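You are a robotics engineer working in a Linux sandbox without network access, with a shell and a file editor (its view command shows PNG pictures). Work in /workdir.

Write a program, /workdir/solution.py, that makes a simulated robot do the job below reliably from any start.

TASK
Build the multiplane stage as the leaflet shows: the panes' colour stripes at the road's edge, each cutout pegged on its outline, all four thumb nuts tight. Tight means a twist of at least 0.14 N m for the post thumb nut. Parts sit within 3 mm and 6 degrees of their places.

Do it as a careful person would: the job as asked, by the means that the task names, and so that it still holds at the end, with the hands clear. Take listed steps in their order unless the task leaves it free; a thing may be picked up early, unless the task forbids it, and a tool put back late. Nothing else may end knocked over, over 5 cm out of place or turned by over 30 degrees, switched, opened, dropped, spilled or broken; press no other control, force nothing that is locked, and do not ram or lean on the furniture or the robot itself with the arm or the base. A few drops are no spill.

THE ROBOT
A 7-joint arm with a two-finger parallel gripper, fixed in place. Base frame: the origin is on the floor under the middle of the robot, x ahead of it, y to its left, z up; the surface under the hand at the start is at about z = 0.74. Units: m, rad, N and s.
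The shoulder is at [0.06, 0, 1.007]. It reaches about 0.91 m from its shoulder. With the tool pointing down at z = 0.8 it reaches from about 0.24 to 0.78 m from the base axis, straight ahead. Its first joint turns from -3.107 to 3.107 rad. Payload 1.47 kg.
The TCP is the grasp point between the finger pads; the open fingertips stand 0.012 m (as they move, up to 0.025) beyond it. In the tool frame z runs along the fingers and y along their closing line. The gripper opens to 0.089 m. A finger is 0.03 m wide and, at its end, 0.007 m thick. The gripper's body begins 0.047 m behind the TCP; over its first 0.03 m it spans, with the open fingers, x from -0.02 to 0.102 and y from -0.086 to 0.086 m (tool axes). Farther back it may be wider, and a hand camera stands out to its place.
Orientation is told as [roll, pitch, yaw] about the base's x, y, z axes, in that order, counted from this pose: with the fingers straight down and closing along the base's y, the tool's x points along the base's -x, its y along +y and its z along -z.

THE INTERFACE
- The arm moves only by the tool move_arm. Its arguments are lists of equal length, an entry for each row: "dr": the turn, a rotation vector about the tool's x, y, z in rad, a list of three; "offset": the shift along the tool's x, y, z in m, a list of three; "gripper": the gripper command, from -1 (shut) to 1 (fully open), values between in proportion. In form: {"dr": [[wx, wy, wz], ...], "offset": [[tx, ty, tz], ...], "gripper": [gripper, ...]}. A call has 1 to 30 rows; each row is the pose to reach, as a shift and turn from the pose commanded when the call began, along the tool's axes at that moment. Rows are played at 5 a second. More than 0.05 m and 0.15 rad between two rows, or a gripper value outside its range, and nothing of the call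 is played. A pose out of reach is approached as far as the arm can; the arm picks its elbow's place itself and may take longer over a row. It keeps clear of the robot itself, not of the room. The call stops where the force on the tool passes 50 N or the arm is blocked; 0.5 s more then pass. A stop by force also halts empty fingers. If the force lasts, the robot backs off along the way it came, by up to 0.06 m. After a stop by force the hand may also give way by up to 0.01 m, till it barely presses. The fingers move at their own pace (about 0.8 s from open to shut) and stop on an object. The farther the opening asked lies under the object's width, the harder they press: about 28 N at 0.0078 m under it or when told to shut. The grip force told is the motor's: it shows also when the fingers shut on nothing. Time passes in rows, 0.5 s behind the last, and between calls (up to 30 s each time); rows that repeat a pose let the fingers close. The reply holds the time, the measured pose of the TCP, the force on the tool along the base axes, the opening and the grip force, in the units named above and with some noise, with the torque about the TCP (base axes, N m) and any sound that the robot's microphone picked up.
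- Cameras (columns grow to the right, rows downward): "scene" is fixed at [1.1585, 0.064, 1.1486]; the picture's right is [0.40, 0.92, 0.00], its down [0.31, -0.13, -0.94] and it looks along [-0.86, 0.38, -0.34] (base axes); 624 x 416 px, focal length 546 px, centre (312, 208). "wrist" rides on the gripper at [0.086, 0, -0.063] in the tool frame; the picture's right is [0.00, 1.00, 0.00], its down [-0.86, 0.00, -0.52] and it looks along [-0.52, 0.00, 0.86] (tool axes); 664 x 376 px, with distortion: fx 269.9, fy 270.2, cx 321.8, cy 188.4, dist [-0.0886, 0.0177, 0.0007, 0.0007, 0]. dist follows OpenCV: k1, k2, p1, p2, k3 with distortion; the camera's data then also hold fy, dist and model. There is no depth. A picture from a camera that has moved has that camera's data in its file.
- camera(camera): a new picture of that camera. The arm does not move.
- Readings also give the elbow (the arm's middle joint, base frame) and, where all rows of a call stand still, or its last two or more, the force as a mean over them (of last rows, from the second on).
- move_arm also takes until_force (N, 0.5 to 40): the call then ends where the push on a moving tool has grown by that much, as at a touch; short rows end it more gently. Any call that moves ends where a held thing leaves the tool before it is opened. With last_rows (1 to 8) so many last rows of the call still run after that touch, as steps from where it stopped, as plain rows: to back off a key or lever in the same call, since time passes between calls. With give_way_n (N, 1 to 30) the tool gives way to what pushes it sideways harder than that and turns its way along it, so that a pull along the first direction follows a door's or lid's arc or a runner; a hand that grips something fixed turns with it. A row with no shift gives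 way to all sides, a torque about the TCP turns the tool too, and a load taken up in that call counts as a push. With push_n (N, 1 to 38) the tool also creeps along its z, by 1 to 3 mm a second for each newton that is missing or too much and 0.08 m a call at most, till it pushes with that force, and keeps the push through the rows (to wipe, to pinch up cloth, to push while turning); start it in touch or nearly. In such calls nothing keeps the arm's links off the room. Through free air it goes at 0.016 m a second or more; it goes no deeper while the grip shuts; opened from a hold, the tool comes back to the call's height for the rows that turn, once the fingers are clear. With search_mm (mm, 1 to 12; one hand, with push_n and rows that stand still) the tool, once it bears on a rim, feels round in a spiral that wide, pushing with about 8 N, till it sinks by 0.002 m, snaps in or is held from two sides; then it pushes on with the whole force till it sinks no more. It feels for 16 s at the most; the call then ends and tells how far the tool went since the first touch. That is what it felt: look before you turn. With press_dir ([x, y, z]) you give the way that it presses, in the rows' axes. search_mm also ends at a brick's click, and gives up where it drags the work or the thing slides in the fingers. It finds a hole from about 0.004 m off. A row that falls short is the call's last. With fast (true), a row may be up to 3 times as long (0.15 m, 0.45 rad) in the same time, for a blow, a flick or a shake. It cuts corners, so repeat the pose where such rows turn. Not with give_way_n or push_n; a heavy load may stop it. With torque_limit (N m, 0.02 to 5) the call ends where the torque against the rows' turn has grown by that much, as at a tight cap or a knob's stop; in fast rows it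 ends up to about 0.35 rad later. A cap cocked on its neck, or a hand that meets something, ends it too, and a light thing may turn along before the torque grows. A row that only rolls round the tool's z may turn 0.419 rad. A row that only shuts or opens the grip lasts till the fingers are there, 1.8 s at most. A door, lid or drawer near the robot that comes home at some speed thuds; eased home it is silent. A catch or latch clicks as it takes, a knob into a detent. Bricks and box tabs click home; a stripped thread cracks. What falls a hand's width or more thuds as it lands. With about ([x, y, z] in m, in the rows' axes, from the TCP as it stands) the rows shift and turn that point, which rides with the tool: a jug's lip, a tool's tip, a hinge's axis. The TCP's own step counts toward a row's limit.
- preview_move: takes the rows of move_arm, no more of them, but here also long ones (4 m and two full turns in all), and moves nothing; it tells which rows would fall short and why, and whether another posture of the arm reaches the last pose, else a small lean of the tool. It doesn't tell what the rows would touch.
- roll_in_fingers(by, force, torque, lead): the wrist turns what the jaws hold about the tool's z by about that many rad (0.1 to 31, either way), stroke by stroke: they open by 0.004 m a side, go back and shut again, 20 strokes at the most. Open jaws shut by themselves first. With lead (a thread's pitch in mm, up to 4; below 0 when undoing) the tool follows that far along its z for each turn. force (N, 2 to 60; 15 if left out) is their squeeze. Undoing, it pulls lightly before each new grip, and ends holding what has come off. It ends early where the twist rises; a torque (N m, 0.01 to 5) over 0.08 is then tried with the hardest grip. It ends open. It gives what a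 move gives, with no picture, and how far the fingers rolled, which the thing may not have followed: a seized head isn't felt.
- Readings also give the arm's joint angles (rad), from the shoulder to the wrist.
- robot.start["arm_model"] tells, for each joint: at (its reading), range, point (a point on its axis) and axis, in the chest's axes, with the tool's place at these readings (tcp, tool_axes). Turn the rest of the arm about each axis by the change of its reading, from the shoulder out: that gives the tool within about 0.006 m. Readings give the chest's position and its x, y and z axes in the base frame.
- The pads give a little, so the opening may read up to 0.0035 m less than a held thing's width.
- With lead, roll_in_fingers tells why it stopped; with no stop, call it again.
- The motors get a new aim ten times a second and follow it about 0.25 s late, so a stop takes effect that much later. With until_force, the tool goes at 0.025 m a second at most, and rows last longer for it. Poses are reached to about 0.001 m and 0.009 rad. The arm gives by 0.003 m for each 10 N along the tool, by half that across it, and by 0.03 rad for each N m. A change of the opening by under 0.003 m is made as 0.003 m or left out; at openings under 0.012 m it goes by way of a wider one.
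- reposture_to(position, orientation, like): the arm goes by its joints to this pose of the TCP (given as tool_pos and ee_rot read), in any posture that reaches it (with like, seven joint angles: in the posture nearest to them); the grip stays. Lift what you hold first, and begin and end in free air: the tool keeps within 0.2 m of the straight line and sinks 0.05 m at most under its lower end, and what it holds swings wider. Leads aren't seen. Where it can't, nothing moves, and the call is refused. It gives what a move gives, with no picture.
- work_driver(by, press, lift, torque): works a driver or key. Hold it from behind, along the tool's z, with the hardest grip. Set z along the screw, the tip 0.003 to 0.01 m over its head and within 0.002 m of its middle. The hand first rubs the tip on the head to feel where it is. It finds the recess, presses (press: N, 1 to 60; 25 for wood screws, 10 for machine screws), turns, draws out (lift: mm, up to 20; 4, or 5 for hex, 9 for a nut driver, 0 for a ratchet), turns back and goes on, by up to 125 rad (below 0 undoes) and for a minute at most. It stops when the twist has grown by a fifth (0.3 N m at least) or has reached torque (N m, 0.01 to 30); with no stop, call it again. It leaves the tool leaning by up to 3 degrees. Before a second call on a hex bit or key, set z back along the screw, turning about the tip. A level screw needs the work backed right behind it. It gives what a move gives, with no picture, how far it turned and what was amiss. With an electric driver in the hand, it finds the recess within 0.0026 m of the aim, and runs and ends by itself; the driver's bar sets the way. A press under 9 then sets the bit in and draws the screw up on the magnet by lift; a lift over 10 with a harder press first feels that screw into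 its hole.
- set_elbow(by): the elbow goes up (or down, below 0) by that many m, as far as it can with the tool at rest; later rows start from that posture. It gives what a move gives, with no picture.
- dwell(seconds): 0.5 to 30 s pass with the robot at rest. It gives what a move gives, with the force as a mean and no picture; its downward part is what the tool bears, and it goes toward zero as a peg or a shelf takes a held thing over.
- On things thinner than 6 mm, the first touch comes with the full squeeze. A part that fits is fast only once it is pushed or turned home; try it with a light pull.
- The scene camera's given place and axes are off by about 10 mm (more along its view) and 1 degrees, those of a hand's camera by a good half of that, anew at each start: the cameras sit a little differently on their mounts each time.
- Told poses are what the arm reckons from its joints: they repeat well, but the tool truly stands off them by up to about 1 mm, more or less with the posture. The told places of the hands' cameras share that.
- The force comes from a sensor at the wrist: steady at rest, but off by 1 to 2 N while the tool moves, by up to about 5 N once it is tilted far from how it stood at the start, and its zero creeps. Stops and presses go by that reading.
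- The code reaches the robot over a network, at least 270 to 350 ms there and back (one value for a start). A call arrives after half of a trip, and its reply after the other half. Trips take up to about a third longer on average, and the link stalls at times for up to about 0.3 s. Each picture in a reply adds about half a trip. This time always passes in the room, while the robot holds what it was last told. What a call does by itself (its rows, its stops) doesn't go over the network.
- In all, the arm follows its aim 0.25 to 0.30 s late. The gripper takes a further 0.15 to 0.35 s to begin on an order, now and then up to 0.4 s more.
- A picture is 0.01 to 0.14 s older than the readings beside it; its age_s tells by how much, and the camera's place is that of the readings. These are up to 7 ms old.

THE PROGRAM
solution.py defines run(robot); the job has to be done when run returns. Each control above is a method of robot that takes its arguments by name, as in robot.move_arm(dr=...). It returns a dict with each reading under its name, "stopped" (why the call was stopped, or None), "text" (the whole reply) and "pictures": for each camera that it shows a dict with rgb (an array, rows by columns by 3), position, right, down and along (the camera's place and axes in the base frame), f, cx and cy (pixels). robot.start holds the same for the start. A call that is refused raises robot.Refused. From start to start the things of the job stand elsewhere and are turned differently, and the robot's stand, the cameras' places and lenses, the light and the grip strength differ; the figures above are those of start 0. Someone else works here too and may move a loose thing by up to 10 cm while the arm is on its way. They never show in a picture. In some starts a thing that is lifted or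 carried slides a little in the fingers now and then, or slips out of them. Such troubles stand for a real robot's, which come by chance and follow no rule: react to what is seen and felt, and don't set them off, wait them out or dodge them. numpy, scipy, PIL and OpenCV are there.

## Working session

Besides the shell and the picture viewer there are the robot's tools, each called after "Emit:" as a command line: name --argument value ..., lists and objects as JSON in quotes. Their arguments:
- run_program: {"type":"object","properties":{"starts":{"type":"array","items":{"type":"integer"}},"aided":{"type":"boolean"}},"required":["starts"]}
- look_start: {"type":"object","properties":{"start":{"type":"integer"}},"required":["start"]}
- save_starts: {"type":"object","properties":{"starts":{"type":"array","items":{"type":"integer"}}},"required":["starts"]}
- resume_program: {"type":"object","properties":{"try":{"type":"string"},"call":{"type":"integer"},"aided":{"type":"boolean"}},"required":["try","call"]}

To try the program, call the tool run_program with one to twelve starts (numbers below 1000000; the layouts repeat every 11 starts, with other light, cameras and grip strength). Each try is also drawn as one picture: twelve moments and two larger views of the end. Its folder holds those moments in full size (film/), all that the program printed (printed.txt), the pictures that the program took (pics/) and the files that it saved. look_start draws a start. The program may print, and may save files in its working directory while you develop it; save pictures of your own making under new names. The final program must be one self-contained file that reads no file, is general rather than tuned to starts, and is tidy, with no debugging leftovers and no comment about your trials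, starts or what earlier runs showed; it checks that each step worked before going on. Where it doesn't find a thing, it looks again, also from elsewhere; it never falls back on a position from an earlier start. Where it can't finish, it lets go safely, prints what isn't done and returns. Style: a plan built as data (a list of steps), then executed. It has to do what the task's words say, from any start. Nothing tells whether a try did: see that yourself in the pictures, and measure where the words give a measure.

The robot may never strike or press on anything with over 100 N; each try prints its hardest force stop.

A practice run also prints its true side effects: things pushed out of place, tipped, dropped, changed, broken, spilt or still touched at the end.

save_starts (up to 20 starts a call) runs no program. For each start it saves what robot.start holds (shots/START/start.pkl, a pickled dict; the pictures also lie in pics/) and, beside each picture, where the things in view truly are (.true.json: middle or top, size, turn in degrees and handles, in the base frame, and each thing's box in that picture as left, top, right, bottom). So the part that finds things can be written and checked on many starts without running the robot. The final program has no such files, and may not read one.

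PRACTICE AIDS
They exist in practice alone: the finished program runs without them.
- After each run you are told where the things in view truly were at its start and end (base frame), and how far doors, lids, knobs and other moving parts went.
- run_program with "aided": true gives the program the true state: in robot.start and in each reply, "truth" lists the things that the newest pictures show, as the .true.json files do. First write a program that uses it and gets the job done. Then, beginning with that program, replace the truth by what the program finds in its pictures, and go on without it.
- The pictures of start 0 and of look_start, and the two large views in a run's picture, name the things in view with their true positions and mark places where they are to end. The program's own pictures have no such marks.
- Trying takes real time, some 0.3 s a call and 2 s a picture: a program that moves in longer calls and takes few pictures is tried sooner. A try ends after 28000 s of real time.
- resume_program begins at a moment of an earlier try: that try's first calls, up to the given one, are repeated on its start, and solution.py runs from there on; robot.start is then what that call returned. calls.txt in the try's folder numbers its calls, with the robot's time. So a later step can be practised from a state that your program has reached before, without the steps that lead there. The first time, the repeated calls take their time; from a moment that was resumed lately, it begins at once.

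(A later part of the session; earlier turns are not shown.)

Emit:
run_program --starts '[89,92,93,94,95,96,97,98,99,101,102]' --aided true

```text
start 89: the program ran to its end; ended at 2873 s after 1229 calls; force stops 0; side effects: none; picture: runs/022_start89/film.png
truly, at the start (base frame, m): tall riser middle [0.704, 0.038, 0.764], turned -46.0 degrees; tall riser middle [0.78, -0.111, 0.755], turned 173.0 degrees; pane with blue grips middle [0.806, 0.163, 0.765], turned -45.0 degrees; cloud cutout middle [0.581, 0.192, 0.758], turned -45.0 degrees; sun cutout middle [0.388, 0.247, 0.756], turned -34.0 degrees; medium riser middle [0.612, 0.124, 0.761], turned -45.0 degrees; medium riser middle [0.901, 0.011, 0.752], turned -40.0 degrees; pane with green grips middle [0.292, 0.449, 0.765], turned -35.0 degrees; house cutout middle [0.465, 0.214, 0.758], turned 140.0 degrees; tree cutout middle [0.44, 0.307, 0.757], turned 158.0 degrees; low riser middle [0.633, 0.043, 0.758], turned -29.0 degrees; low riser middle [0.753, -0.018, 0.758], turned -45.0 degrees; pane with purple grips middle [0.445, 0.523, 0.765], turned -45.0 degrees; skating cat cutout middle [0.529, 0.14, 0.758], turned -45.0 degrees; ramp cutout middle [0.52, 0.252, 0.758], turned -45.0 degrees; post thumb nut middle [0.439, 0.395, 0.755], turned 22.0 degrees
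truly, at the end (base frame, m): tall riser middle [0.668, 0.277, 0.774], turned -46.0 degrees; tall riser middle [0.564, 0.382, 0.774], turned -46.0 degrees; pane with blue grips middle [0.616, 0.33, 0.797], turned -46.0 degrees; cloud cutout middle [0.618, 0.373, 0.793], turned -46.0 degrees; sun cutout middle [0.664, 0.327, 0.793], turned 134.0 degrees; medium riser middle [0.668, 0.277, 0.804], turned -46.0 degrees; medium riser middle [0.564, 0.383, 0.804], turned -46.0 degrees; pane with green grips middle [0.615, 0.33, 0.824], turned -46.0 degrees; house cutout middle [0.592, 0.36, 0.82], turned -47.0 degrees; tree cutout middle [0.642, 0.302, 0.82], turned -47.0 degrees; low riser middle [0.565, 0.383, 0.827], turned -46.0 degrees; low riser middle [0.667, 0.277, 0.828], turned -46.0 degrees; pane with purple grips middle [0.616, 0.329, 0.845], turned -46.0 degrees; skating cat cutout middle [0.592, 0.328, 0.84], turned -46.0 degrees; ramp cutout middle [0.612, 0.283, 0.841], turned -45.0 degrees; post thumb nut middle [0.53, 0.35, 0.846], turned 18.0 degrees
Stopped, because the arm fell short. Not done: thumb nut.
t 2873 cpu 632 troubles ['the thumb nut slipped out of the fingers', "the thumb nut can't be gripped where it lies", "the thumb nut can't be gripped where it lies", "the thumb nut can't be gripped where it lies", "the thumb nut can't be gripped where it lies", "the thumb nut can't be gripped where it lies", "the thumb nut can't be gripped where it lies", "the thumb nut can't be gripped where it lies", "the thumb nut can't be gripped where it lies", "the thumb nut can't be gripped where it lies", 'the arm fell short']

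start 92: the program ran to its end; ended at 1855 s after 937 calls; force stops 0; side effects: none; picture: runs/022_start92/film.png
truly, at the start (base frame, m): tall riser middle [0.488, -0.451, 0.755], turned 119.0 degrees; tall riser middle [0.52, -0.305, 0.764], turned -90.0 degrees; pane with blue grips middle [0.685, -0.255, 0.765], turned -90.0 degrees; cloud cutout middle [0.569, -0.05, 0.755], turned -28.0 degrees; sun cutout middle [0.465, 0.066, 0.756], turned -21.0 degrees; medium riser middle [0.459, -0.141, 0.761], turned 72.0 degrees; medium riser middle [0.52, -0.265, 0.761], turned -90.0 degrees; pane with green grips middle [0.515, 0.255, 0.765], turned -90.0 degrees; house cutout middle [0.473, 0.01, 0.758], turned -90.0 degrees; tree cutout middle [0.545, 0.095, 0.758], turned -90.0 degrees; low riser middle [0.52, -0.225, 0.758], turned -90.0 degrees; low riser middle [0.461, -0.35, 0.758], turned 86.0 degrees; pane with purple grips middle [0.685, 0.255, 0.765], turned -90.0 degrees; skating cat cutout middle [0.473, -0.075, 0.758], turned -90.0 degrees; ramp cutout middle [0.546, 0.011, 0.758], turned -90.0 degrees; post thumb nut middle [0.632, 0.117, 0.755], turned -90.0 degrees
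truly, at the end (base frame, m): tall riser middle [0.667, -0.073, 0.774], turned 89.0 degrees; tall riser middle [0.668, 0.075, 0.774], turned -91.0 degrees; pane with blue grips middle [0.667, 0.001, 0.797], turned -91.0 degrees; cloud cutout middle [0.699, 0.03, 0.793], turned -91.0 degrees; sun cutout middle [0.699, -0.035, 0.793], turned 90.0 degrees; medium riser middle [0.666, -0.074, 0.804], turned 89.0 degrees; medium riser middle [0.667, 0.075, 0.804], turned -91.0 degrees; pane with green grips middle [0.667, 0.001, 0.824], turned -91.0 degrees; house cutout middle [0.671, 0.039, 0.82], turned -91.0 degrees; tree cutout middle [0.666, -0.038, 0.82], turned -91.0 degrees; low riser middle [0.666, -0.073, 0.828], turned -91.0 degrees; low riser middle [0.667, 0.075, 0.828], turned 89.0 degrees; pane with purple grips middle [0.668, 0.0, 0.844], turned -91.0 degrees; skating cat cutout middle [0.65, 0.015, 0.841], turned -91.0 degrees; ramp cutout middle [0.632, -0.031, 0.841], turned -90.0 degrees; post thumb nut middle [0.62, 0.075, 0.846], turned -18.0 degrees
The stage is built and its four nuts are tight.
t 1855 cpu 131 troubles ["the thumb nut doesn't get tight"]

start 93: the program ran to its end; ended at 1861 s after 944 calls; force stops 0; side effects: none; picture: runs/022_start93/film.png
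truly, at the start (base frame, m): tall riser middle [0.535, 0.37, 0.764], turned 0.0 degrees; tall riser middle [0.655, 0.37, 0.764], turned 0.0 degrees; pane with blue grips middle [0.605, 0.535, 0.765], turned 0.0 degrees; cloud cutout middle [0.434, 0.418, 0.757], turned -102.0 degrees; sun cutout middle [0.252, 0.295, 0.756], turned 170.0 degrees; medium riser middle [0.495, 0.37, 0.761], turned 0.0 degrees; medium riser middle [0.62, 0.394, 0.761], turned 3.0 degrees; pane with green grips middle [-0.002, 0.345, 0.762], turned -166.0 degrees; house cutout middle [0.34, 0.323, 0.758], turned 0.0 degrees; tree cutout middle [0.226, 0.362, 0.755], turned -167.0 degrees; low riser middle [0.575, 0.37, 0.758], turned 0.0 degrees; low riser middle [0.803, 0.395, 0.749], turned -151.0 degrees; pane with purple grips middle [0.095, 0.535, 0.765], turned 0.0 degrees; skating cat cutout middle [0.426, 0.323, 0.758], turned 0.0 degrees; ramp cutout middle [0.339, 0.396, 0.758], turned 0.0 degrees; post thumb nut middle [0.239, 0.493, 0.755], turned 160.0 degrees
truly, at the end (base frame, m): tall riser middle [0.425, 0.52, 0.774], turned 0.0 degrees; tall riser middle [0.277, 0.52, 0.774], turned 0.0 degrees; pane with blue grips middle [0.351, 0.519, 0.797], turned 0.0 degrees; cloud cutout middle [0.321, 0.551, 0.793], turned 0.0 degrees; sun cutout middle [0.387, 0.553, 0.793], turned 0.0 degrees; medium riser middle [0.425, 0.521, 0.804], turned 0.0 degrees; medium riser middle [0.276, 0.52, 0.804], turned 0.0 degrees; pane with green grips middle [0.351, 0.52, 0.824], turned 0.0 degrees; house cutout middle [0.312, 0.523, 0.82], turned 0.0 degrees; tree cutout middle [0.39, 0.52, 0.82], turned 0.0 degrees; low riser middle [0.424, 0.52, 0.828], turned 0.0 degrees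; low riser middle [0.277, 0.519, 0.827], turned 0.0 degrees; pane with purple grips middle [0.351, 0.519, 0.844], turned 0.0 degrees; skating cat cutout middle [0.336, 0.502, 0.84], turned 0.0 degrees; ramp cutout middle [0.382, 0.485, 0.841], turned 0.0 degrees; post thumb nut middle [0.425, 0.472, 0.846], turned -71.0 degrees
The stage is built and its four nuts are tight.
t 1861 cpu 197 troubles ['the tall riser has something in the way of the fingers', 'the arm fell short', 'the arm fell short']

start 94: the program ran to its end; ended at 1823 s after 929 calls; force stops 0; side effects: none; picture: runs/022_start94/film.png
truly, at the start (base frame, m): tall riser middle [0.51, 0.507, 0.764], turned -172.0 degrees; tall riser middle [0.655, 0.37, 0.764], turned 0.0 degrees; pane with blue grips middle [0.703, 0.538, 0.762], turned 179.0 degrees; cloud cutout middle [0.425, 0.396, 0.758], turned 0.0 degrees; sun cutout middle [0.19, 0.29, 0.756], turned -30.0 degrees; medium riser middle [0.495, 0.37, 0.761], turned 0.0 degrees; medium riser middle [0.615, 0.37, 0.761], turned 0.0 degrees; pane with green grips middle [0.021, 0.394, 0.765], turned 175.0 degrees; house cutout middle [0.322, 0.271, 0.75], turned 99.0 degrees; tree cutout middle [0.21, 0.371, 0.755], turned -91.0 degrees; low riser middle [0.575, 0.37, 0.758], turned 0.0 degrees; low riser middle [0.733, 0.372, 0.756], turned -138.0 degrees; pane with purple grips middle [0.095, 0.535, 0.765], turned 0.0 degrees; skating cat cutout middle [0.426, 0.323, 0.758], turned 0.0 degrees; ramp cutout middle [0.317, 0.381, 0.757], turned -43.0 degrees; post thumb nut middle [0.221, 0.424, 0.755], turned -14.0 degrees
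truly, at the end (base frame, m): tall riser middle [0.424, 0.521, 0.774], turned -180.0 degrees; tall riser middle [0.276, 0.52, 0.774], turned 0.0 degrees; pane with blue grips middle [0.35, 0.521, 0.797], turned 0.0 degrees; cloud cutout middle [0.32, 0.552, 0.793], turned 0.0 degrees; sun cutout middle [0.385, 0.553, 0.793], turned 1.0 degrees; medium riser middle [0.424, 0.521, 0.804], turned 0.0 degrees; medium riser middle [0.276, 0.52, 0.804], turned 0.0 degrees; pane with green grips middle [0.35, 0.521, 0.824], turned 0.0 degrees; house cutout middle [0.311, 0.524, 0.82], turned 0.0 degrees; tree cutout middle [0.39, 0.522, 0.82], turned 1.0 degrees; low riser middle [0.425, 0.521, 0.828], turned 0.0 degrees; low riser middle [0.276, 0.52, 0.827], turned 0.0 degrees; pane with purple grips middle [0.351, 0.521, 0.844], turned 0.0 degrees; skating cat cutout middle [0.335, 0.503, 0.84], turned 0.0 degrees; ramp cutout middle [0.381, 0.486, 0.841], turned 2.0 degrees; post thumb nut middle [0.425, 0.473, 0.846], turned -167.0 degrees
The stage is built and its four nuts are tight.
t 1822 cpu 159 troubles None

start 95: the program ran to its end; ended at 2376 s after 1184 calls; force stops 0; side effects: none; picture: runs/022_start95/film.png
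truly, at the start (base frame, m): tall riser middle [0.485, 0.42, 0.764], turned 0.0 degrees; tall riser middle [0.751, 0.41, 0.755], turned 19.0 degrees; pane with blue grips middle [0.555, 0.585, 0.765], turned 0.0 degrees; cloud cutout middle [0.375, 0.446, 0.758], turned 0.0 degrees; sun cutout middle [0.18, 0.326, 0.751], turned 21.0 degrees; medium riser middle [0.445, 0.42, 0.761], turned 0.0 degrees; medium riser middle [0.565, 0.42, 0.761], turned 0.0 degrees; pane with green grips middle [0.025, 0.415, 0.765], turned -174.0 degrees; house cutout middle [0.276, 0.314, 0.747], turned -136.0 degrees; tree cutout middle [0.182, 0.422, 0.755], turned 120.0 degrees; low riser middle [0.525, 0.42, 0.758], turned 0.0 degrees; low riser middle [0.645, 0.42, 0.758], turned 0.0 degrees; pane with purple grips middle [0.045, 0.585, 0.765], turned 0.0 degrees; skating cat cutout middle [0.376, 0.373, 0.758], turned 0.0 degrees; ramp cutout middle [0.289, 0.446, 0.758], turned 0.0 degrees; post thumb nut middle [0.183, 0.532, 0.755], turned 0.0 degrees
truly, at the end (base frame, m): tall riser middle [0.374, 0.566, 0.774], turned -1.0 degrees; tall riser middle [0.226, 0.568, 0.774], turned 180.0 degrees; pane with blue grips middle [0.3, 0.567, 0.797], turned -1.0 degrees; cloud cutout middle [0.27, 0.598, 0.793], turned -1.0 degrees; sun cutout middle [0.336, 0.599, 0.793], turned 179.0 degrees; medium riser middle [0.374, 0.566, 0.804], turned -1.0 degrees; medium riser middle [0.226, 0.568, 0.804], turned 0.0 degrees; pane with green grips middle [0.3, 0.567, 0.824], turned 0.0 degrees; house cutout middle [0.262, 0.572, 0.82], turned -2.0 degrees; tree cutout middle [0.34, 0.567, 0.82], turned -1.0 degrees; low riser middle [0.374, 0.566, 0.828], turned 0.0 degrees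; low riser middle [0.226, 0.568, 0.827], turned 0.0 degrees; pane with purple grips middle [0.3, 0.567, 0.845], turned -1.0 degrees; skating cat cutout middle [0.285, 0.549, 0.841], turned -2.0 degrees; ramp cutout middle [0.331, 0.532, 0.841], turned -1.0 degrees; post thumb nut middle [0.225, 0.521, 0.846], turned 49.0 degrees
The stage is built and its four nuts are tight.
t 2376 cpu 372 troubles ['the thumb nut slipped out of the fingers', 'the tall riser slipped out of the fingers', 'the sun would not go into its seat', "the thumb nut doesn't get tight"]

start 96: the program ran to its end; ended at 2047 s after 1029 calls; force stops 0; side effects: none; picture: runs/022_start96/film.png
truly, at the start (base frame, m): tall riser middle [0.32, -0.485, 0.764], turned -90.0 degrees; tall riser middle [0.332, -0.755, 0.755], turned 77.0 degrees; pane with blue grips middle [0.485, -0.555, 0.765], turned -90.0 degrees; cloud cutout middle [0.347, -0.375, 0.758], turned -90.0 degrees; sun cutout middle [0.269, -0.23, 0.757], turned -105.0 degrees; medium riser middle [0.32, -0.445, 0.761], turned -90.0 degrees; medium riser middle [0.286, -0.581, 0.761], turned -70.0 degrees; pane with green grips middle [0.315, -0.045, 0.765], turned -90.0 degrees; house cutout middle [0.273, -0.29, 0.758], turned -90.0 degrees; tree cutout middle [0.368, -0.22, 0.757], turned -101.0 degrees; low riser middle [0.32, -0.525, 0.758], turned -90.0 degrees; low riser middle [0.32, -0.645, 0.758], turned -90.0 degrees; pane with purple grips middle [0.485, 0.036, 0.764], turned 92.0 degrees; skating cat cutout middle [0.273, -0.375, 0.758], turned -90.0 degrees; ramp cutout middle [0.346, -0.289, 0.758], turned -90.0 degrees; post thumb nut middle [0.432, -0.183, 0.755], turned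 -90.0 degrees
truly, at the end (base frame, m): tall riser middle [0.47, -0.374, 0.774], turned -90.0 degrees; tall riser middle [0.471, -0.226, 0.774], turned 90.0 degrees; pane with blue grips middle [0.47, -0.3, 0.797], turned -90.0 degrees; cloud cutout middle [0.501, -0.27, 0.793], turned -90.0 degrees; sun cutout middle [0.503, -0.336, 0.793], turned -91.0 degrees; medium riser middle [0.471, -0.374, 0.804], turned -90.0 degrees; medium riser middle [0.47, -0.226, 0.803], turned -90.0 degrees; pane with green grips middle [0.471, -0.301, 0.824], turned -90.0 degrees; house cutout middle [0.475, -0.263, 0.819], turned -90.0 degrees; tree cutout middle [0.471, -0.341, 0.82], turned -91.0 degrees; low riser middle [0.47, -0.375, 0.828], turned -90.0 degrees; low riser middle [0.47, -0.226, 0.827], turned -90.0 degrees; pane with purple grips middle [0.47, -0.3, 0.844], turned -90.0 degrees; skating cat cutout middle [0.453, -0.285, 0.84], turned -90.0 degrees; ramp cutout middle [0.436, -0.33, 0.84], turned -90.0 degrees; post thumb nut middle [0.519, -0.374, 0.846], turned -107.0 degrees
The stage is built and its four nuts are tight.
t 2046 cpu 180 troubles ['the sun would not go into its seat']

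start 97: the program ran to its end; ended at 2244 s after 1085 calls; force stops 0; side effects: none; picture: runs/022_start97/film.png
truly, at the start (base frame, m): tall riser middle [0.535, 0.42, 0.764], turned 0.0 degrees; tall riser middle [0.735, 0.467, 0.762], turned 70.0 degrees; pane with blue grips middle [0.605, 0.585, 0.765], turned 0.0 degrees; cloud cutout middle [0.407, 0.466, 0.755], turned -1.0 degrees; sun cutout middle [0.248, 0.323, 0.747], turned -13.0 degrees; medium riser middle [0.479, 0.414, 0.761], turned -176.0 degrees; medium riser middle [0.615, 0.42, 0.761], turned 0.0 degrees; pane with green grips middle [0.095, 0.415, 0.765], turned 0.0 degrees; house cutout middle [0.338, 0.326, 0.752], turned -53.0 degrees; tree cutout middle [0.255, 0.445, 0.758], turned 0.0 degrees; low riser middle [0.575, 0.42, 0.758], turned 0.0 degrees; low riser middle [0.802, 0.361, 0.749], turned 119.0 degrees; pane with purple grips middle [0.095, 0.585, 0.765], turned 0.0 degrees; skating cat cutout middle [0.425, 0.373, 0.758], turned 0.0 degrees; ramp cutout middle [0.339, 0.446, 0.758], turned 0.0 degrees; post thumb nut middle [0.238, 0.501, 0.755], turned -96.0 degrees
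truly, at the end (base frame, m): tall riser middle [0.424, 0.57, 0.774], turned 0.0 degrees; tall riser middle [0.276, 0.57, 0.774], turned 180.0 degrees; pane with blue grips middle [0.351, 0.569, 0.797], turned 0.0 degrees; cloud cutout middle [0.322, 0.601, 0.793], turned -1.0 degrees; sun cutout middle [0.387, 0.602, 0.793], turned 1.0 degrees; medium riser middle [0.424, 0.569, 0.804], turned 180.0 degrees; medium riser middle [0.276, 0.57, 0.804], turned 0.0 degrees; pane with green grips middle [0.35, 0.569, 0.824], turned 0.0 degrees; house cutout middle [0.312, 0.573, 0.82], turned 0.0 degrees; tree cutout middle [0.39, 0.569, 0.82], turned 0.0 degrees; low riser middle [0.424, 0.569, 0.828], turned 0.0 degrees; low riser middle [0.277, 0.57, 0.827], turned 180.0 degrees; pane with purple grips middle [0.351, 0.569, 0.844], turned 0.0 degrees; skating cat cutout middle [0.335, 0.551, 0.84], turned 0.0 degrees; ramp cutout middle [0.381, 0.534, 0.841], turned 0.0 degrees; post thumb nut middle [0.425, 0.617, 0.846], turned -10.0 degrees
The stage is built and its four nuts are tight.
t 2244 cpu 258 troubles ['the blue pane slipped out of the fingers', 'the green pane slipped out of the fingers', 'the low riser slipped out of the fingers', 'the thumb nut slipped out of the fingers']

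start 98: the program ran to its end; ended at 1748 s after 891 calls; force stops 0; side effects: none; picture: runs/022_start98/film.png
truly, at the start (base frame, m): tall riser middle [0.535, 0.37, 0.764], turned 0.0 degrees; tall riser middle [0.655, 0.37, 0.764], turned 0.0 degrees; pane with blue grips middle [0.605, 0.535, 0.765], turned 0.0 degrees; cloud cutout middle [0.425, 0.396, 0.758], turned 0.0 degrees; sun cutout middle [0.255, 0.277, 0.751], turned 62.0 degrees; medium riser middle [0.495, 0.37, 0.761], turned 0.0 degrees; medium riser middle [0.615, 0.37, 0.761], turned 0.0 degrees; pane with green grips middle [0.095, 0.365, 0.765], turned 0.0 degrees; house cutout middle [0.338, 0.294, 0.756], turned -116.0 degrees; tree cutout middle [0.255, 0.395, 0.758], turned 0.0 degrees; low riser middle [0.575, 0.37, 0.758], turned 0.0 degrees; low riser middle [0.741, 0.399, 0.755], turned -154.0 degrees; pane with purple grips middle [0.057, 0.548, 0.763], turned -84.0 degrees; skating cat cutout middle [0.426, 0.323, 0.758], turned 0.0 degrees; ramp cutout middle [0.339, 0.396, 0.758], turned 0.0 degrees; post thumb nut middle [0.233, 0.482, 0.755], turned 0.0 degrees
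truly, at the end (base frame, m): tall riser middle [0.424, 0.519, 0.774], turned 0.0 degrees; tall riser middle [0.277, 0.521, 0.774], turned 0.0 degrees; pane with blue grips middle [0.35, 0.52, 0.797], turned -1.0 degrees; cloud cutout middle [0.32, 0.551, 0.793], turned -1.0 degrees; sun cutout middle [0.386, 0.552, 0.793], turned 2.0 degrees; medium riser middle [0.424, 0.519, 0.804], turned -1.0 degrees; medium riser middle [0.276, 0.52, 0.804], turned -1.0 degrees; pane with green grips middle [0.351, 0.519, 0.824], turned 0.0 degrees; house cutout middle [0.313, 0.523, 0.82], turned -1.0 degrees; tree cutout middle [0.391, 0.519, 0.82], turned 0.0 degrees; low riser middle [0.424, 0.519, 0.828], turned 0.0 degrees; low riser middle [0.277, 0.519, 0.828], turned 0.0 degrees; pane with purple grips middle [0.351, 0.519, 0.844], turned 0.0 degrees; skating cat cutout middle [0.335, 0.501, 0.84], turned 0.0 degrees; ramp cutout middle [0.381, 0.484, 0.841], turned 0.0 degrees; post thumb nut middle [0.276, 0.472, 0.846], turned 62.0 degrees
The stage is built and its four nuts are tight.
t 1748 cpu 180 troubles None

start 99: the program ran to its end; ended at 3979 s after 1774 calls; force stops 0; side effects: none; picture: runs/022_start99/film.png
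truly, at the start (base frame, m): tall riser middle [0.503, 0.392, 0.764], turned 9.0 degrees; tall riser middle [0.605, 0.37, 0.764], turned 0.0 degrees; pane with blue grips middle [0.555, 0.535, 0.765], turned 0.0 degrees; cloud cutout middle [0.357, 0.393, 0.758], turned 93.0 degrees; sun cutout middle [0.205, 0.323, 0.758], turned 0.0 degrees; medium riser middle [0.419, 0.34, 0.761], turned 175.0 degrees; medium riser middle [0.565, 0.37, 0.761], turned 0.0 degrees; pane with green grips middle [0.049, 0.344, 0.765], turned 170.0 degrees; house cutout middle [0.29, 0.323, 0.758], turned 0.0 degrees; tree cutout middle [0.205, 0.395, 0.758], turned 0.0 degrees; low riser middle [0.721, 0.486, 0.749], turned -28.0 degrees; low riser middle [0.645, 0.37, 0.758], turned 0.0 degrees; pane with purple grips middle [0.045, 0.535, 0.765], turned 0.0 degrees; skating cat cutout middle [0.376, 0.323, 0.758], turned 0.0 degrees; ramp cutout middle [0.289, 0.396, 0.758], turned 0.0 degrees; post thumb nut middle [0.184, 0.449, 0.755], turned -58.0 degrees
truly, at the end (base frame, m): tall riser middle [0.374, 0.519, 0.774], turned 0.0 degrees; tall riser middle [0.226, 0.52, 0.774], turned 0.0 degrees; pane with blue grips middle [0.301, 0.52, 0.797], turned 0.0 degrees; cloud cutout middle [0.272, 0.551, 0.793], turned 0.0 degrees; sun cutout middle [0.336, 0.552, 0.793], turned 0.0 degrees; medium riser middle [0.375, 0.52, 0.804], turned -180.0 degrees; medium riser middle [0.227, 0.519, 0.804], turned 0.0 degrees; pane with green grips middle [0.301, 0.52, 0.824], turned 0.0 degrees; house cutout middle [0.262, 0.523, 0.82], turned 0.0 degrees; tree cutout middle [0.341, 0.521, 0.82], turned 0.0 degrees; low riser middle [0.227, 0.519, 0.828], turned 0.0 degrees;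 low riser middle [0.374, 0.52, 0.828], turned 0.0 degrees; pane with purple grips middle [0.301, 0.519, 0.845], turned 0.0 degrees; skating cat cutout middle [0.285, 0.502, 0.841], turned 0.0 degrees; ramp cutout middle [0.332, 0.484, 0.841], turned 0.0 degrees; post thumb nut middle [0.226, 0.568, 0.846], turned -112.0 degrees
Stopped, because the thumb nut lies otherwise than it seemed. Not done: thumb nut.
t 3979 cpu 894 troubles ["the thumb nut isn't where it was", "the thumb nut isn't where it was", 'the thumb nut slipped out of the fingers', 'the medium riser slipped out of the fingers', 'the cat slipped out of the fingers', "the thumb nut isn't where it was", 'no thumb nut was found', "the thumb nut can't be gripped where it lies", "the thumb nut can't be gripped where it lies", "the thumb nut can't be gripped where it lies", 'no thumb nut was found', 'no thumb nut was found', 'no thumb nut was found', "the thumb nut can't be gripped where it lies", 'no thumb nut was found', 'the thumb nut lies otherwise than it seemed']

start 101: the program ran to its end; ended at 1819 s after 923 calls; force stops 0; side effects: none; picture: runs/022_start101/film.png
truly, at the start (base frame, m): tall riser middle [0.635, 0.37, 0.764], turned 0.0 degrees; tall riser middle [0.755, 0.37, 0.764], turned 0.0 degrees; pane with blue grips middle [0.744, 0.545, 0.765], turned 173.0 degrees; cloud cutout middle [0.525, 0.396, 0.758], turned 0.0 degrees; sun cutout middle [0.306, 0.27, 0.751], turned 101.0 degrees; medium riser middle [0.595, 0.37, 0.761], turned 0.0 degrees; medium riser middle [0.715, 0.37, 0.761], turned 0.0 degrees; pane with green grips middle [0.195, 0.365, 0.765], turned 0.0 degrees; house cutout middle [0.442, 0.282, 0.754], turned -29.0 degrees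; tree cutout middle [0.355, 0.395, 0.758], turned 0.0 degrees; low riser middle [0.675, 0.37, 0.758], turned 0.0 degrees; low riser middle [0.862, 0.346, 0.754], turned -98.0 degrees; pane with purple grips middle [0.121, 0.582, 0.763], turned 76.0 degrees; skating cat cutout middle [0.526, 0.323, 0.758], turned 0.0 degrees; ramp cutout middle [0.439, 0.396, 0.758], turned 0.0 degrees; post thumb nut middle [0.296, 0.481, 0.755], turned -111.0 degrees
truly, at the end (base frame, m): tall riser middle [0.525, 0.518, 0.774], turned -1.0 degrees; tall riser middle [0.377, 0.521, 0.774], turned -1.0 degrees; pane with blue grips middle [0.451, 0.519, 0.797], turned 0.0 degrees; cloud cutout middle [0.422, 0.551, 0.793], turned -1.0 degrees; sun cutout middle [0.488, 0.551, 0.793], turned 0.0 degrees; medium riser middle [0.524, 0.519, 0.804], turned -1.0 degrees; medium riser middle [0.377, 0.52, 0.804], turned -1.0 degrees; pane with green grips middle [0.451, 0.518, 0.824], turned -1.0 degrees; house cutout middle [0.414, 0.523, 0.82], turned 0.0 degrees; tree cutout middle [0.491, 0.518, 0.82], turned 0.0 degrees; low riser middle [0.525, 0.519, 0.828], turned -1.0 degrees; low riser middle [0.377, 0.52, 0.828], turned 0.0 degrees; pane with purple grips middle [0.451, 0.519, 0.845], turned -1.0 degrees; skating cat cutout middle [0.436, 0.502, 0.841], turned -1.0 degrees; ramp cutout middle [0.482, 0.484, 0.841], turned -1.0 degrees; post thumb nut middle [0.525, 0.567, 0.846], turned 94.0 degrees
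The stage is built and its four nuts are tight.
t 1819 cpu 178 troubles ['the thumb nut was not gripped as meant']

start 102: the program ran to its end; ended at 1661 s after 786 calls; force stops 0; side effects: none; picture: runs/022_start102/film.png
truly, at the start (base frame, m): tall riser middle [0.535, 0.42, 0.764], turned 0.0 degrees; tall riser middle [0.655, 0.42, 0.764], turned 0.0 degrees; pane with blue grips middle [0.605, 0.585, 0.765], turned 0.0 degrees; cloud cutout middle [0.437, 0.47, 0.756], turned 139.0 degrees; sun cutout middle [0.239, 0.325, 0.748], turned 6.0 degrees; medium riser middle [0.495, 0.42, 0.761], turned 0.0 degrees; medium riser middle [0.615, 0.42, 0.761], turned 0.0 degrees; pane with green grips middle [0.095, 0.415, 0.765], turned 0.0 degrees; house cutout middle [0.308, 0.366, 0.756], turned 19.0 degrees; tree cutout middle [0.255, 0.445, 0.758], turned 0.0 degrees; low riser middle [0.575, 0.42, 0.758], turned 0.0 degrees; low riser middle [0.755, 0.439, 0.755], turned -88.0 degrees; pane with purple grips middle [0.095, 0.585, 0.765], turned 0.0 degrees; skating cat cutout middle [0.426, 0.373, 0.758], turned 0.0 degrees; ramp cutout middle [0.339, 0.446, 0.758], turned 0.0 degrees; post thumb nut middle [0.233, 0.532, 0.755], turned 0.0 degrees
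truly, at the end (base frame, m): tall riser middle [0.424, 0.57, 0.774], turned 0.0 degrees; tall riser middle [0.276, 0.571, 0.774], turned 0.0 degrees; pane with blue grips middle [0.351, 0.569, 0.797], turned 0.0 degrees; cloud cutout middle [0.437, 0.47, 0.756], turned 139.0 degrees; sun cutout middle [0.55, 0.505, 0.756], turned -57.0 degrees; medium riser middle [0.495, 0.42, 0.761], turned 0.0 degrees; medium riser middle [0.615, 0.42, 0.761], turned 0.0 degrees; pane with green grips middle [0.095, 0.415, 0.765], turned 0.0 degrees; house cutout middle [0.307, 0.366, 0.756], turned 19.0 degrees; tree cutout middle [0.255, 0.445, 0.758], turned 0.0 degrees; low riser middle [0.575, 0.42, 0.758], turned 0.0 degrees; low riser middle [0.755, 0.439, 0.755], turned -88.0 degrees; pane with purple grips middle [0.095, 0.585, 0.765], turned 0.0 degrees; skating cat cutout middle [0.426, 0.373, 0.758], turned 0.0 degrees; ramp cutout middle [0.339, 0.446, 0.758], turned 0.0 degrees; post thumb nut middle [0.384, 0.412, 0.755], turned -158.0 degrees
Stopped, because there's no place to set the sun down. Not done: sun, cloud, medium riser, medium riser, green pane, tree, house, low riser, low riser, purple pane, ramp, cat, thumb nut, thumb nut, thumb nut, thumb nut.
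t 1661 cpu 365 troubles ['the thumb nut was not gripped as meant', 'the sun was not gripped as meant', 'the thumb nut was not gripped as meant', 'the sun was not gripped as meant', 'the sun was not gripped as meant', 'the sun was not gripped as meant', 'the sun was not gripped as meant', 'the sun was not gripped as meant', "the sun isn't where it was", 'the sun was not gripped as meant', "there's no place to set the sun down"]
```

```bash
cd /workdir; cat dev/lg.sh
grep -n "TROUBLE\|TAKE thumb\|INSPECT\|found thumb" runs/022_start89/log.txt | cut -c1-170 | tail -70
```

```text
#!/bin/bash
# lg.sh run from to [pattern] : log lines between two clock times
awk -v a=$2 -v b=$3 '$1>=a && $1<=b' /workdir/runs/$1/log.txt | grep -E "${4:-.}" | grep -v " found " | sed -e 's/clock.*ft_force/F/; s/| chest position[^|]*| chest axes[^|]*//' | cut -c1-${W:-150}
38: 164 p23 INSPECT thumb nut 0.512 0.668 0 <33.8 -158.7 2.7 y59.1 t1.6>
39: 164 p23 TAKE thumb nut <119.8 59.2 2.9 y-0.2 t0.0> g0,0/45 f0 l20 d7
51: 244 p30 INSPECT thumb nut 0.516 0.72 0 <199.0 -81.0 2.7 y52.8 t2.8>
52: 244 p30 TAKE thumb nut <-121.1 26.1 3.0 y-7.2 t0.0> g0,0/105 f1 l0 d10
59: 276 p33 TROUBLE the thumb nut slipped out of the fingers
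61: 300 p40 found thumb nut 0.512 <-152.2 -60.1 -0.9 y-58.1 t93.9>
63: 347 p43 INSPECT thumb nut 0.508 0.609 0.939 <-151.5 -60.2 -1.0 y-94.9 t91.6>
64: 347 p43 found thumb nut 0.484 <62.4 -180.3 12.0 y81.5 t97.5>
65: 371 p46 INSPECT thumb nut 0.303 0.422 0.26 <76.3 -199.4 13.7 y-78.6 t104.0>
66: 371 p46 found thumb nut 0.263 <-176.3 -82.8 19.4 y-15.4 t8.3>
67: 396 p49 INSPECT thumb nut 0.293 0.4 0.921 <-158.1 -61.9 -4.7 y-144.8 t165.2>
69: 396 p49 TAKE thumb nut <-151.5 -60.2 0.0 y-68.5 t90.0> g0,0/1015 f0 l15 d2 sh-10
82: 487 p56 INSPECT thumb nut 0.518 0.609 0.938 <-121.8 -55.7 -1.0 y60.0 t95.0>
112: 594 p68 INSPECT tall riser 0.813 0.938 0.994 <-14.5 -83.8 19.5 y90.0 t0.1>
159: 757 p85 INSPECT sun 0.77 0.938 0 <156.9 -49.2 2.9 y17.3 t21.7>
220: 930 p107 INSPECT medium riser 0.69 0.867 0.993 <103.6 -135.4 20.3 y45.1 t7.8>
394:1317 p155 TAKE thumb nut <-169.9 -81.7 3.5 y-0.0 t0.0> g0,0/0 f0 l0 d7
428:1487 p160 TAKE thumb nut <199.4 -80.4 3.2 y52.9 t0.0> g0,0/90 f1 l2 d7
475:1673 p165 TAKE thumb nut <34.1 -157.9 3.3 y59.3 t0.0> g0,0/75 f1 l0 d7
516:1867 p171 TROUBLE the thumb nut can't be gripped where it lies
518:1903 p178 found thumb nut 0.591 <-123.6 -56.4 0.4 y-1.2 t89.3>
520:1946 p181 INSPECT thumb nut 0.541 0.679 0.954 <-123.4 -56.4 -0.9 y1.7 t92.0>
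521:1946 p181 found thumb nut 0.378 <30.3 42.6 91.0 y-26.1 t92.6>
522:1963 p184 INSPECT thumb nut 0.308 0.454 0 <9.8 31.2 4.9 y152.0 t98.8>
523:1963 p184 found thumb nut 0.273 <68.9 47.1 106.7 y-17.9 t7.1>
524:1979 p187 INSPECT thumb nut 0.309 0.446 0 <42.6 51.4 3.6 y-13.2 t121.1>
527:1979 p187 TROUBLE the thumb nut can't be gripped where it lies
529:2022 p194 found thumb nut 0.461 <-113.5 -61.5 -1.7 y-152.0 t88.1>
530:2063 p197 INSPECT thumb nut 0.507 0.65 0.852 <-123.5 -56.3 -0.9 y89.5 t91.9>
531:2063 p197 found thumb nut 0.403 <-19.6 -10.3 98.7 y-84.5 t64.2>
532:2081 p200 INSPECT thumb nut 0.395 0.424 0 <17.5 -10.5 1.9 y0.7 t76.3>
533:2081 p200 found thumb nut 0.335 <-38.4 42.6 102.8 y15.9 t82.3>
534:2096 p203 INSPECT thumb nut 0.426 0.559 0 <-119.5 37.9 8.8 y83.0 t78.5>
537:2096 p203 TROUBLE the thumb nut can't be gripped where it lies
539:2141 p210 found thumb nut 0.409 <-113.4 -62.3 -0.6 y-114.8 t86.1>
541:2187 p213 INSPECT thumb nut 0.563 0.69 0.876 <-123.3 -56.3 -1.1 y55.6 t92.4>
544:2187 p213 TROUBLE the thumb nut can't be gripped where it lies
546:2234 p220 found thumb nut 0.448 <-113.7 -61.3 -1.5 y-139.5 t89.6>
547:2273 p223 INSPECT thumb nut 0.523 0.666 0.921 <-123.4 -56.6 -1.3 y57.0 t92.9>
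548:2273 p223 found thumb nut 0.29 <-121.8 -59.3 19.4 y-7.6 t70.3>
549:2290 p226 INSPECT thumb nut 0.551 0.671 0.921 <-123.5 -56.3 -0.7 y56.2 t91.9>
552:2290 p226 TROUBLE the thumb nut can't be gripped where it lies
554:2338 p233 found thumb nut 0.3 <-102.4 -197.2 -1.4 y-28.3 t60.4>
555:2379 p236 INSPECT thumb nut 0.248 0.373 0 <-93.1 -129.0 -7.8 y132.3 t125.3>
556:2379 p236 found thumb nut 0.245 <1.6 -131.0 -1.0 y-18.5 t31.9>
557:2400 p239 INSPECT thumb nut 0.202 0.295 0 <14.9 -73.4 96.6 y151.1 t81.8>
558:2400 p239 found thumb nut 0.239 <-107.0 -67.1 23.4 y-114.9 t64.0>
559:2418 p242 INSPECT thumb nut 0.486 0.676 0.915 <-123.3 -55.9 -1.2 y72.0 t92.0>
562:2418 p242 TROUBLE the thumb nut can't be gripped where it lies
565:2469 p249 found thumb nut 0.378 <315.5 -4.4 -2.9 y92.2 t94.2>
566:2500 p252 INSPECT thumb nut
567:2500 p252 found thumb nut 0.22 <-107.4 -66.7 24.9 y-134.9 t83.1>
568:2521 p255 INSPECT thumb nut 0.531 0.674 0.867 <-123.5 -56.5 -1.2 y94.7 t91.2>
571:2521 p255 TROUBLE the thumb nut can't be gripped where it lies
573:2567 p262 found thumb nut 0.268 <-12.7 -18.2 90.0 y95.5 t132.1>
575:2606 p265 INSPECT thumb nut 0.426 0.523 0.306 <21.1 -16.6 12.9 y-83.5 t111.5>
576:2606 p265 found thumb nut 0.261 <-22.7 -130.4 0.4 y-11.3 t60.9>
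577:2628 p268 INSPECT thumb nut 0.192 0.273 0 <-87.9 -120.1 -5.1 y-9.8 t91.3>
578:2628 p268 found thumb nut 0.221 <-107.0 -66.5 25.8 y-133.7 t83.0>
579:2650 p271 INSPECT thumb nut 0.502 0.656 0.903 <-123.3 -56.4 -1.1 y73.3 t90.6>
582:2650 p271 TROUBLE the thumb nut can't be gripped where it lies
584:2700 p278 found thumb nut 0.214 <-107.1 -66.5 25.1 y-133.2 t82.2>
585:2735 p281 INSPECT thumb nut 0.569 0.707 0.891 <-123.5 -56.3 -1.2 y56.4 t92.0>
588:2735 p281 TROUBLE the thumb nut can't be gripped where it lies
591:2785 p288 found thumb nut 0.366 <31.4 42.9 92.6 y0.6 t92.7>
592:2819 p291 INSPECT thumb nut 0.21 0.301 0 <62.9 36.6 96.5 y164.9 t98.5>
593:2819 p291 found thumb nut 0.3 <-103.7 -118.6 -2.4 y-12.1 t65.3>
594:2843 p294 INSPECT thumb nut 0.564 0.705 0.776 <-123.9 -56.5 -1.2 y80.8 t91.9>
597:2843 p294 TAKE thumb nut <-123.9 -56.5 -0.2 y60.0 t90.0> g0,0/1000 f1 l58 d2 sh-6 axial
601:2869 p295 TROUBLE the arm fell short
```

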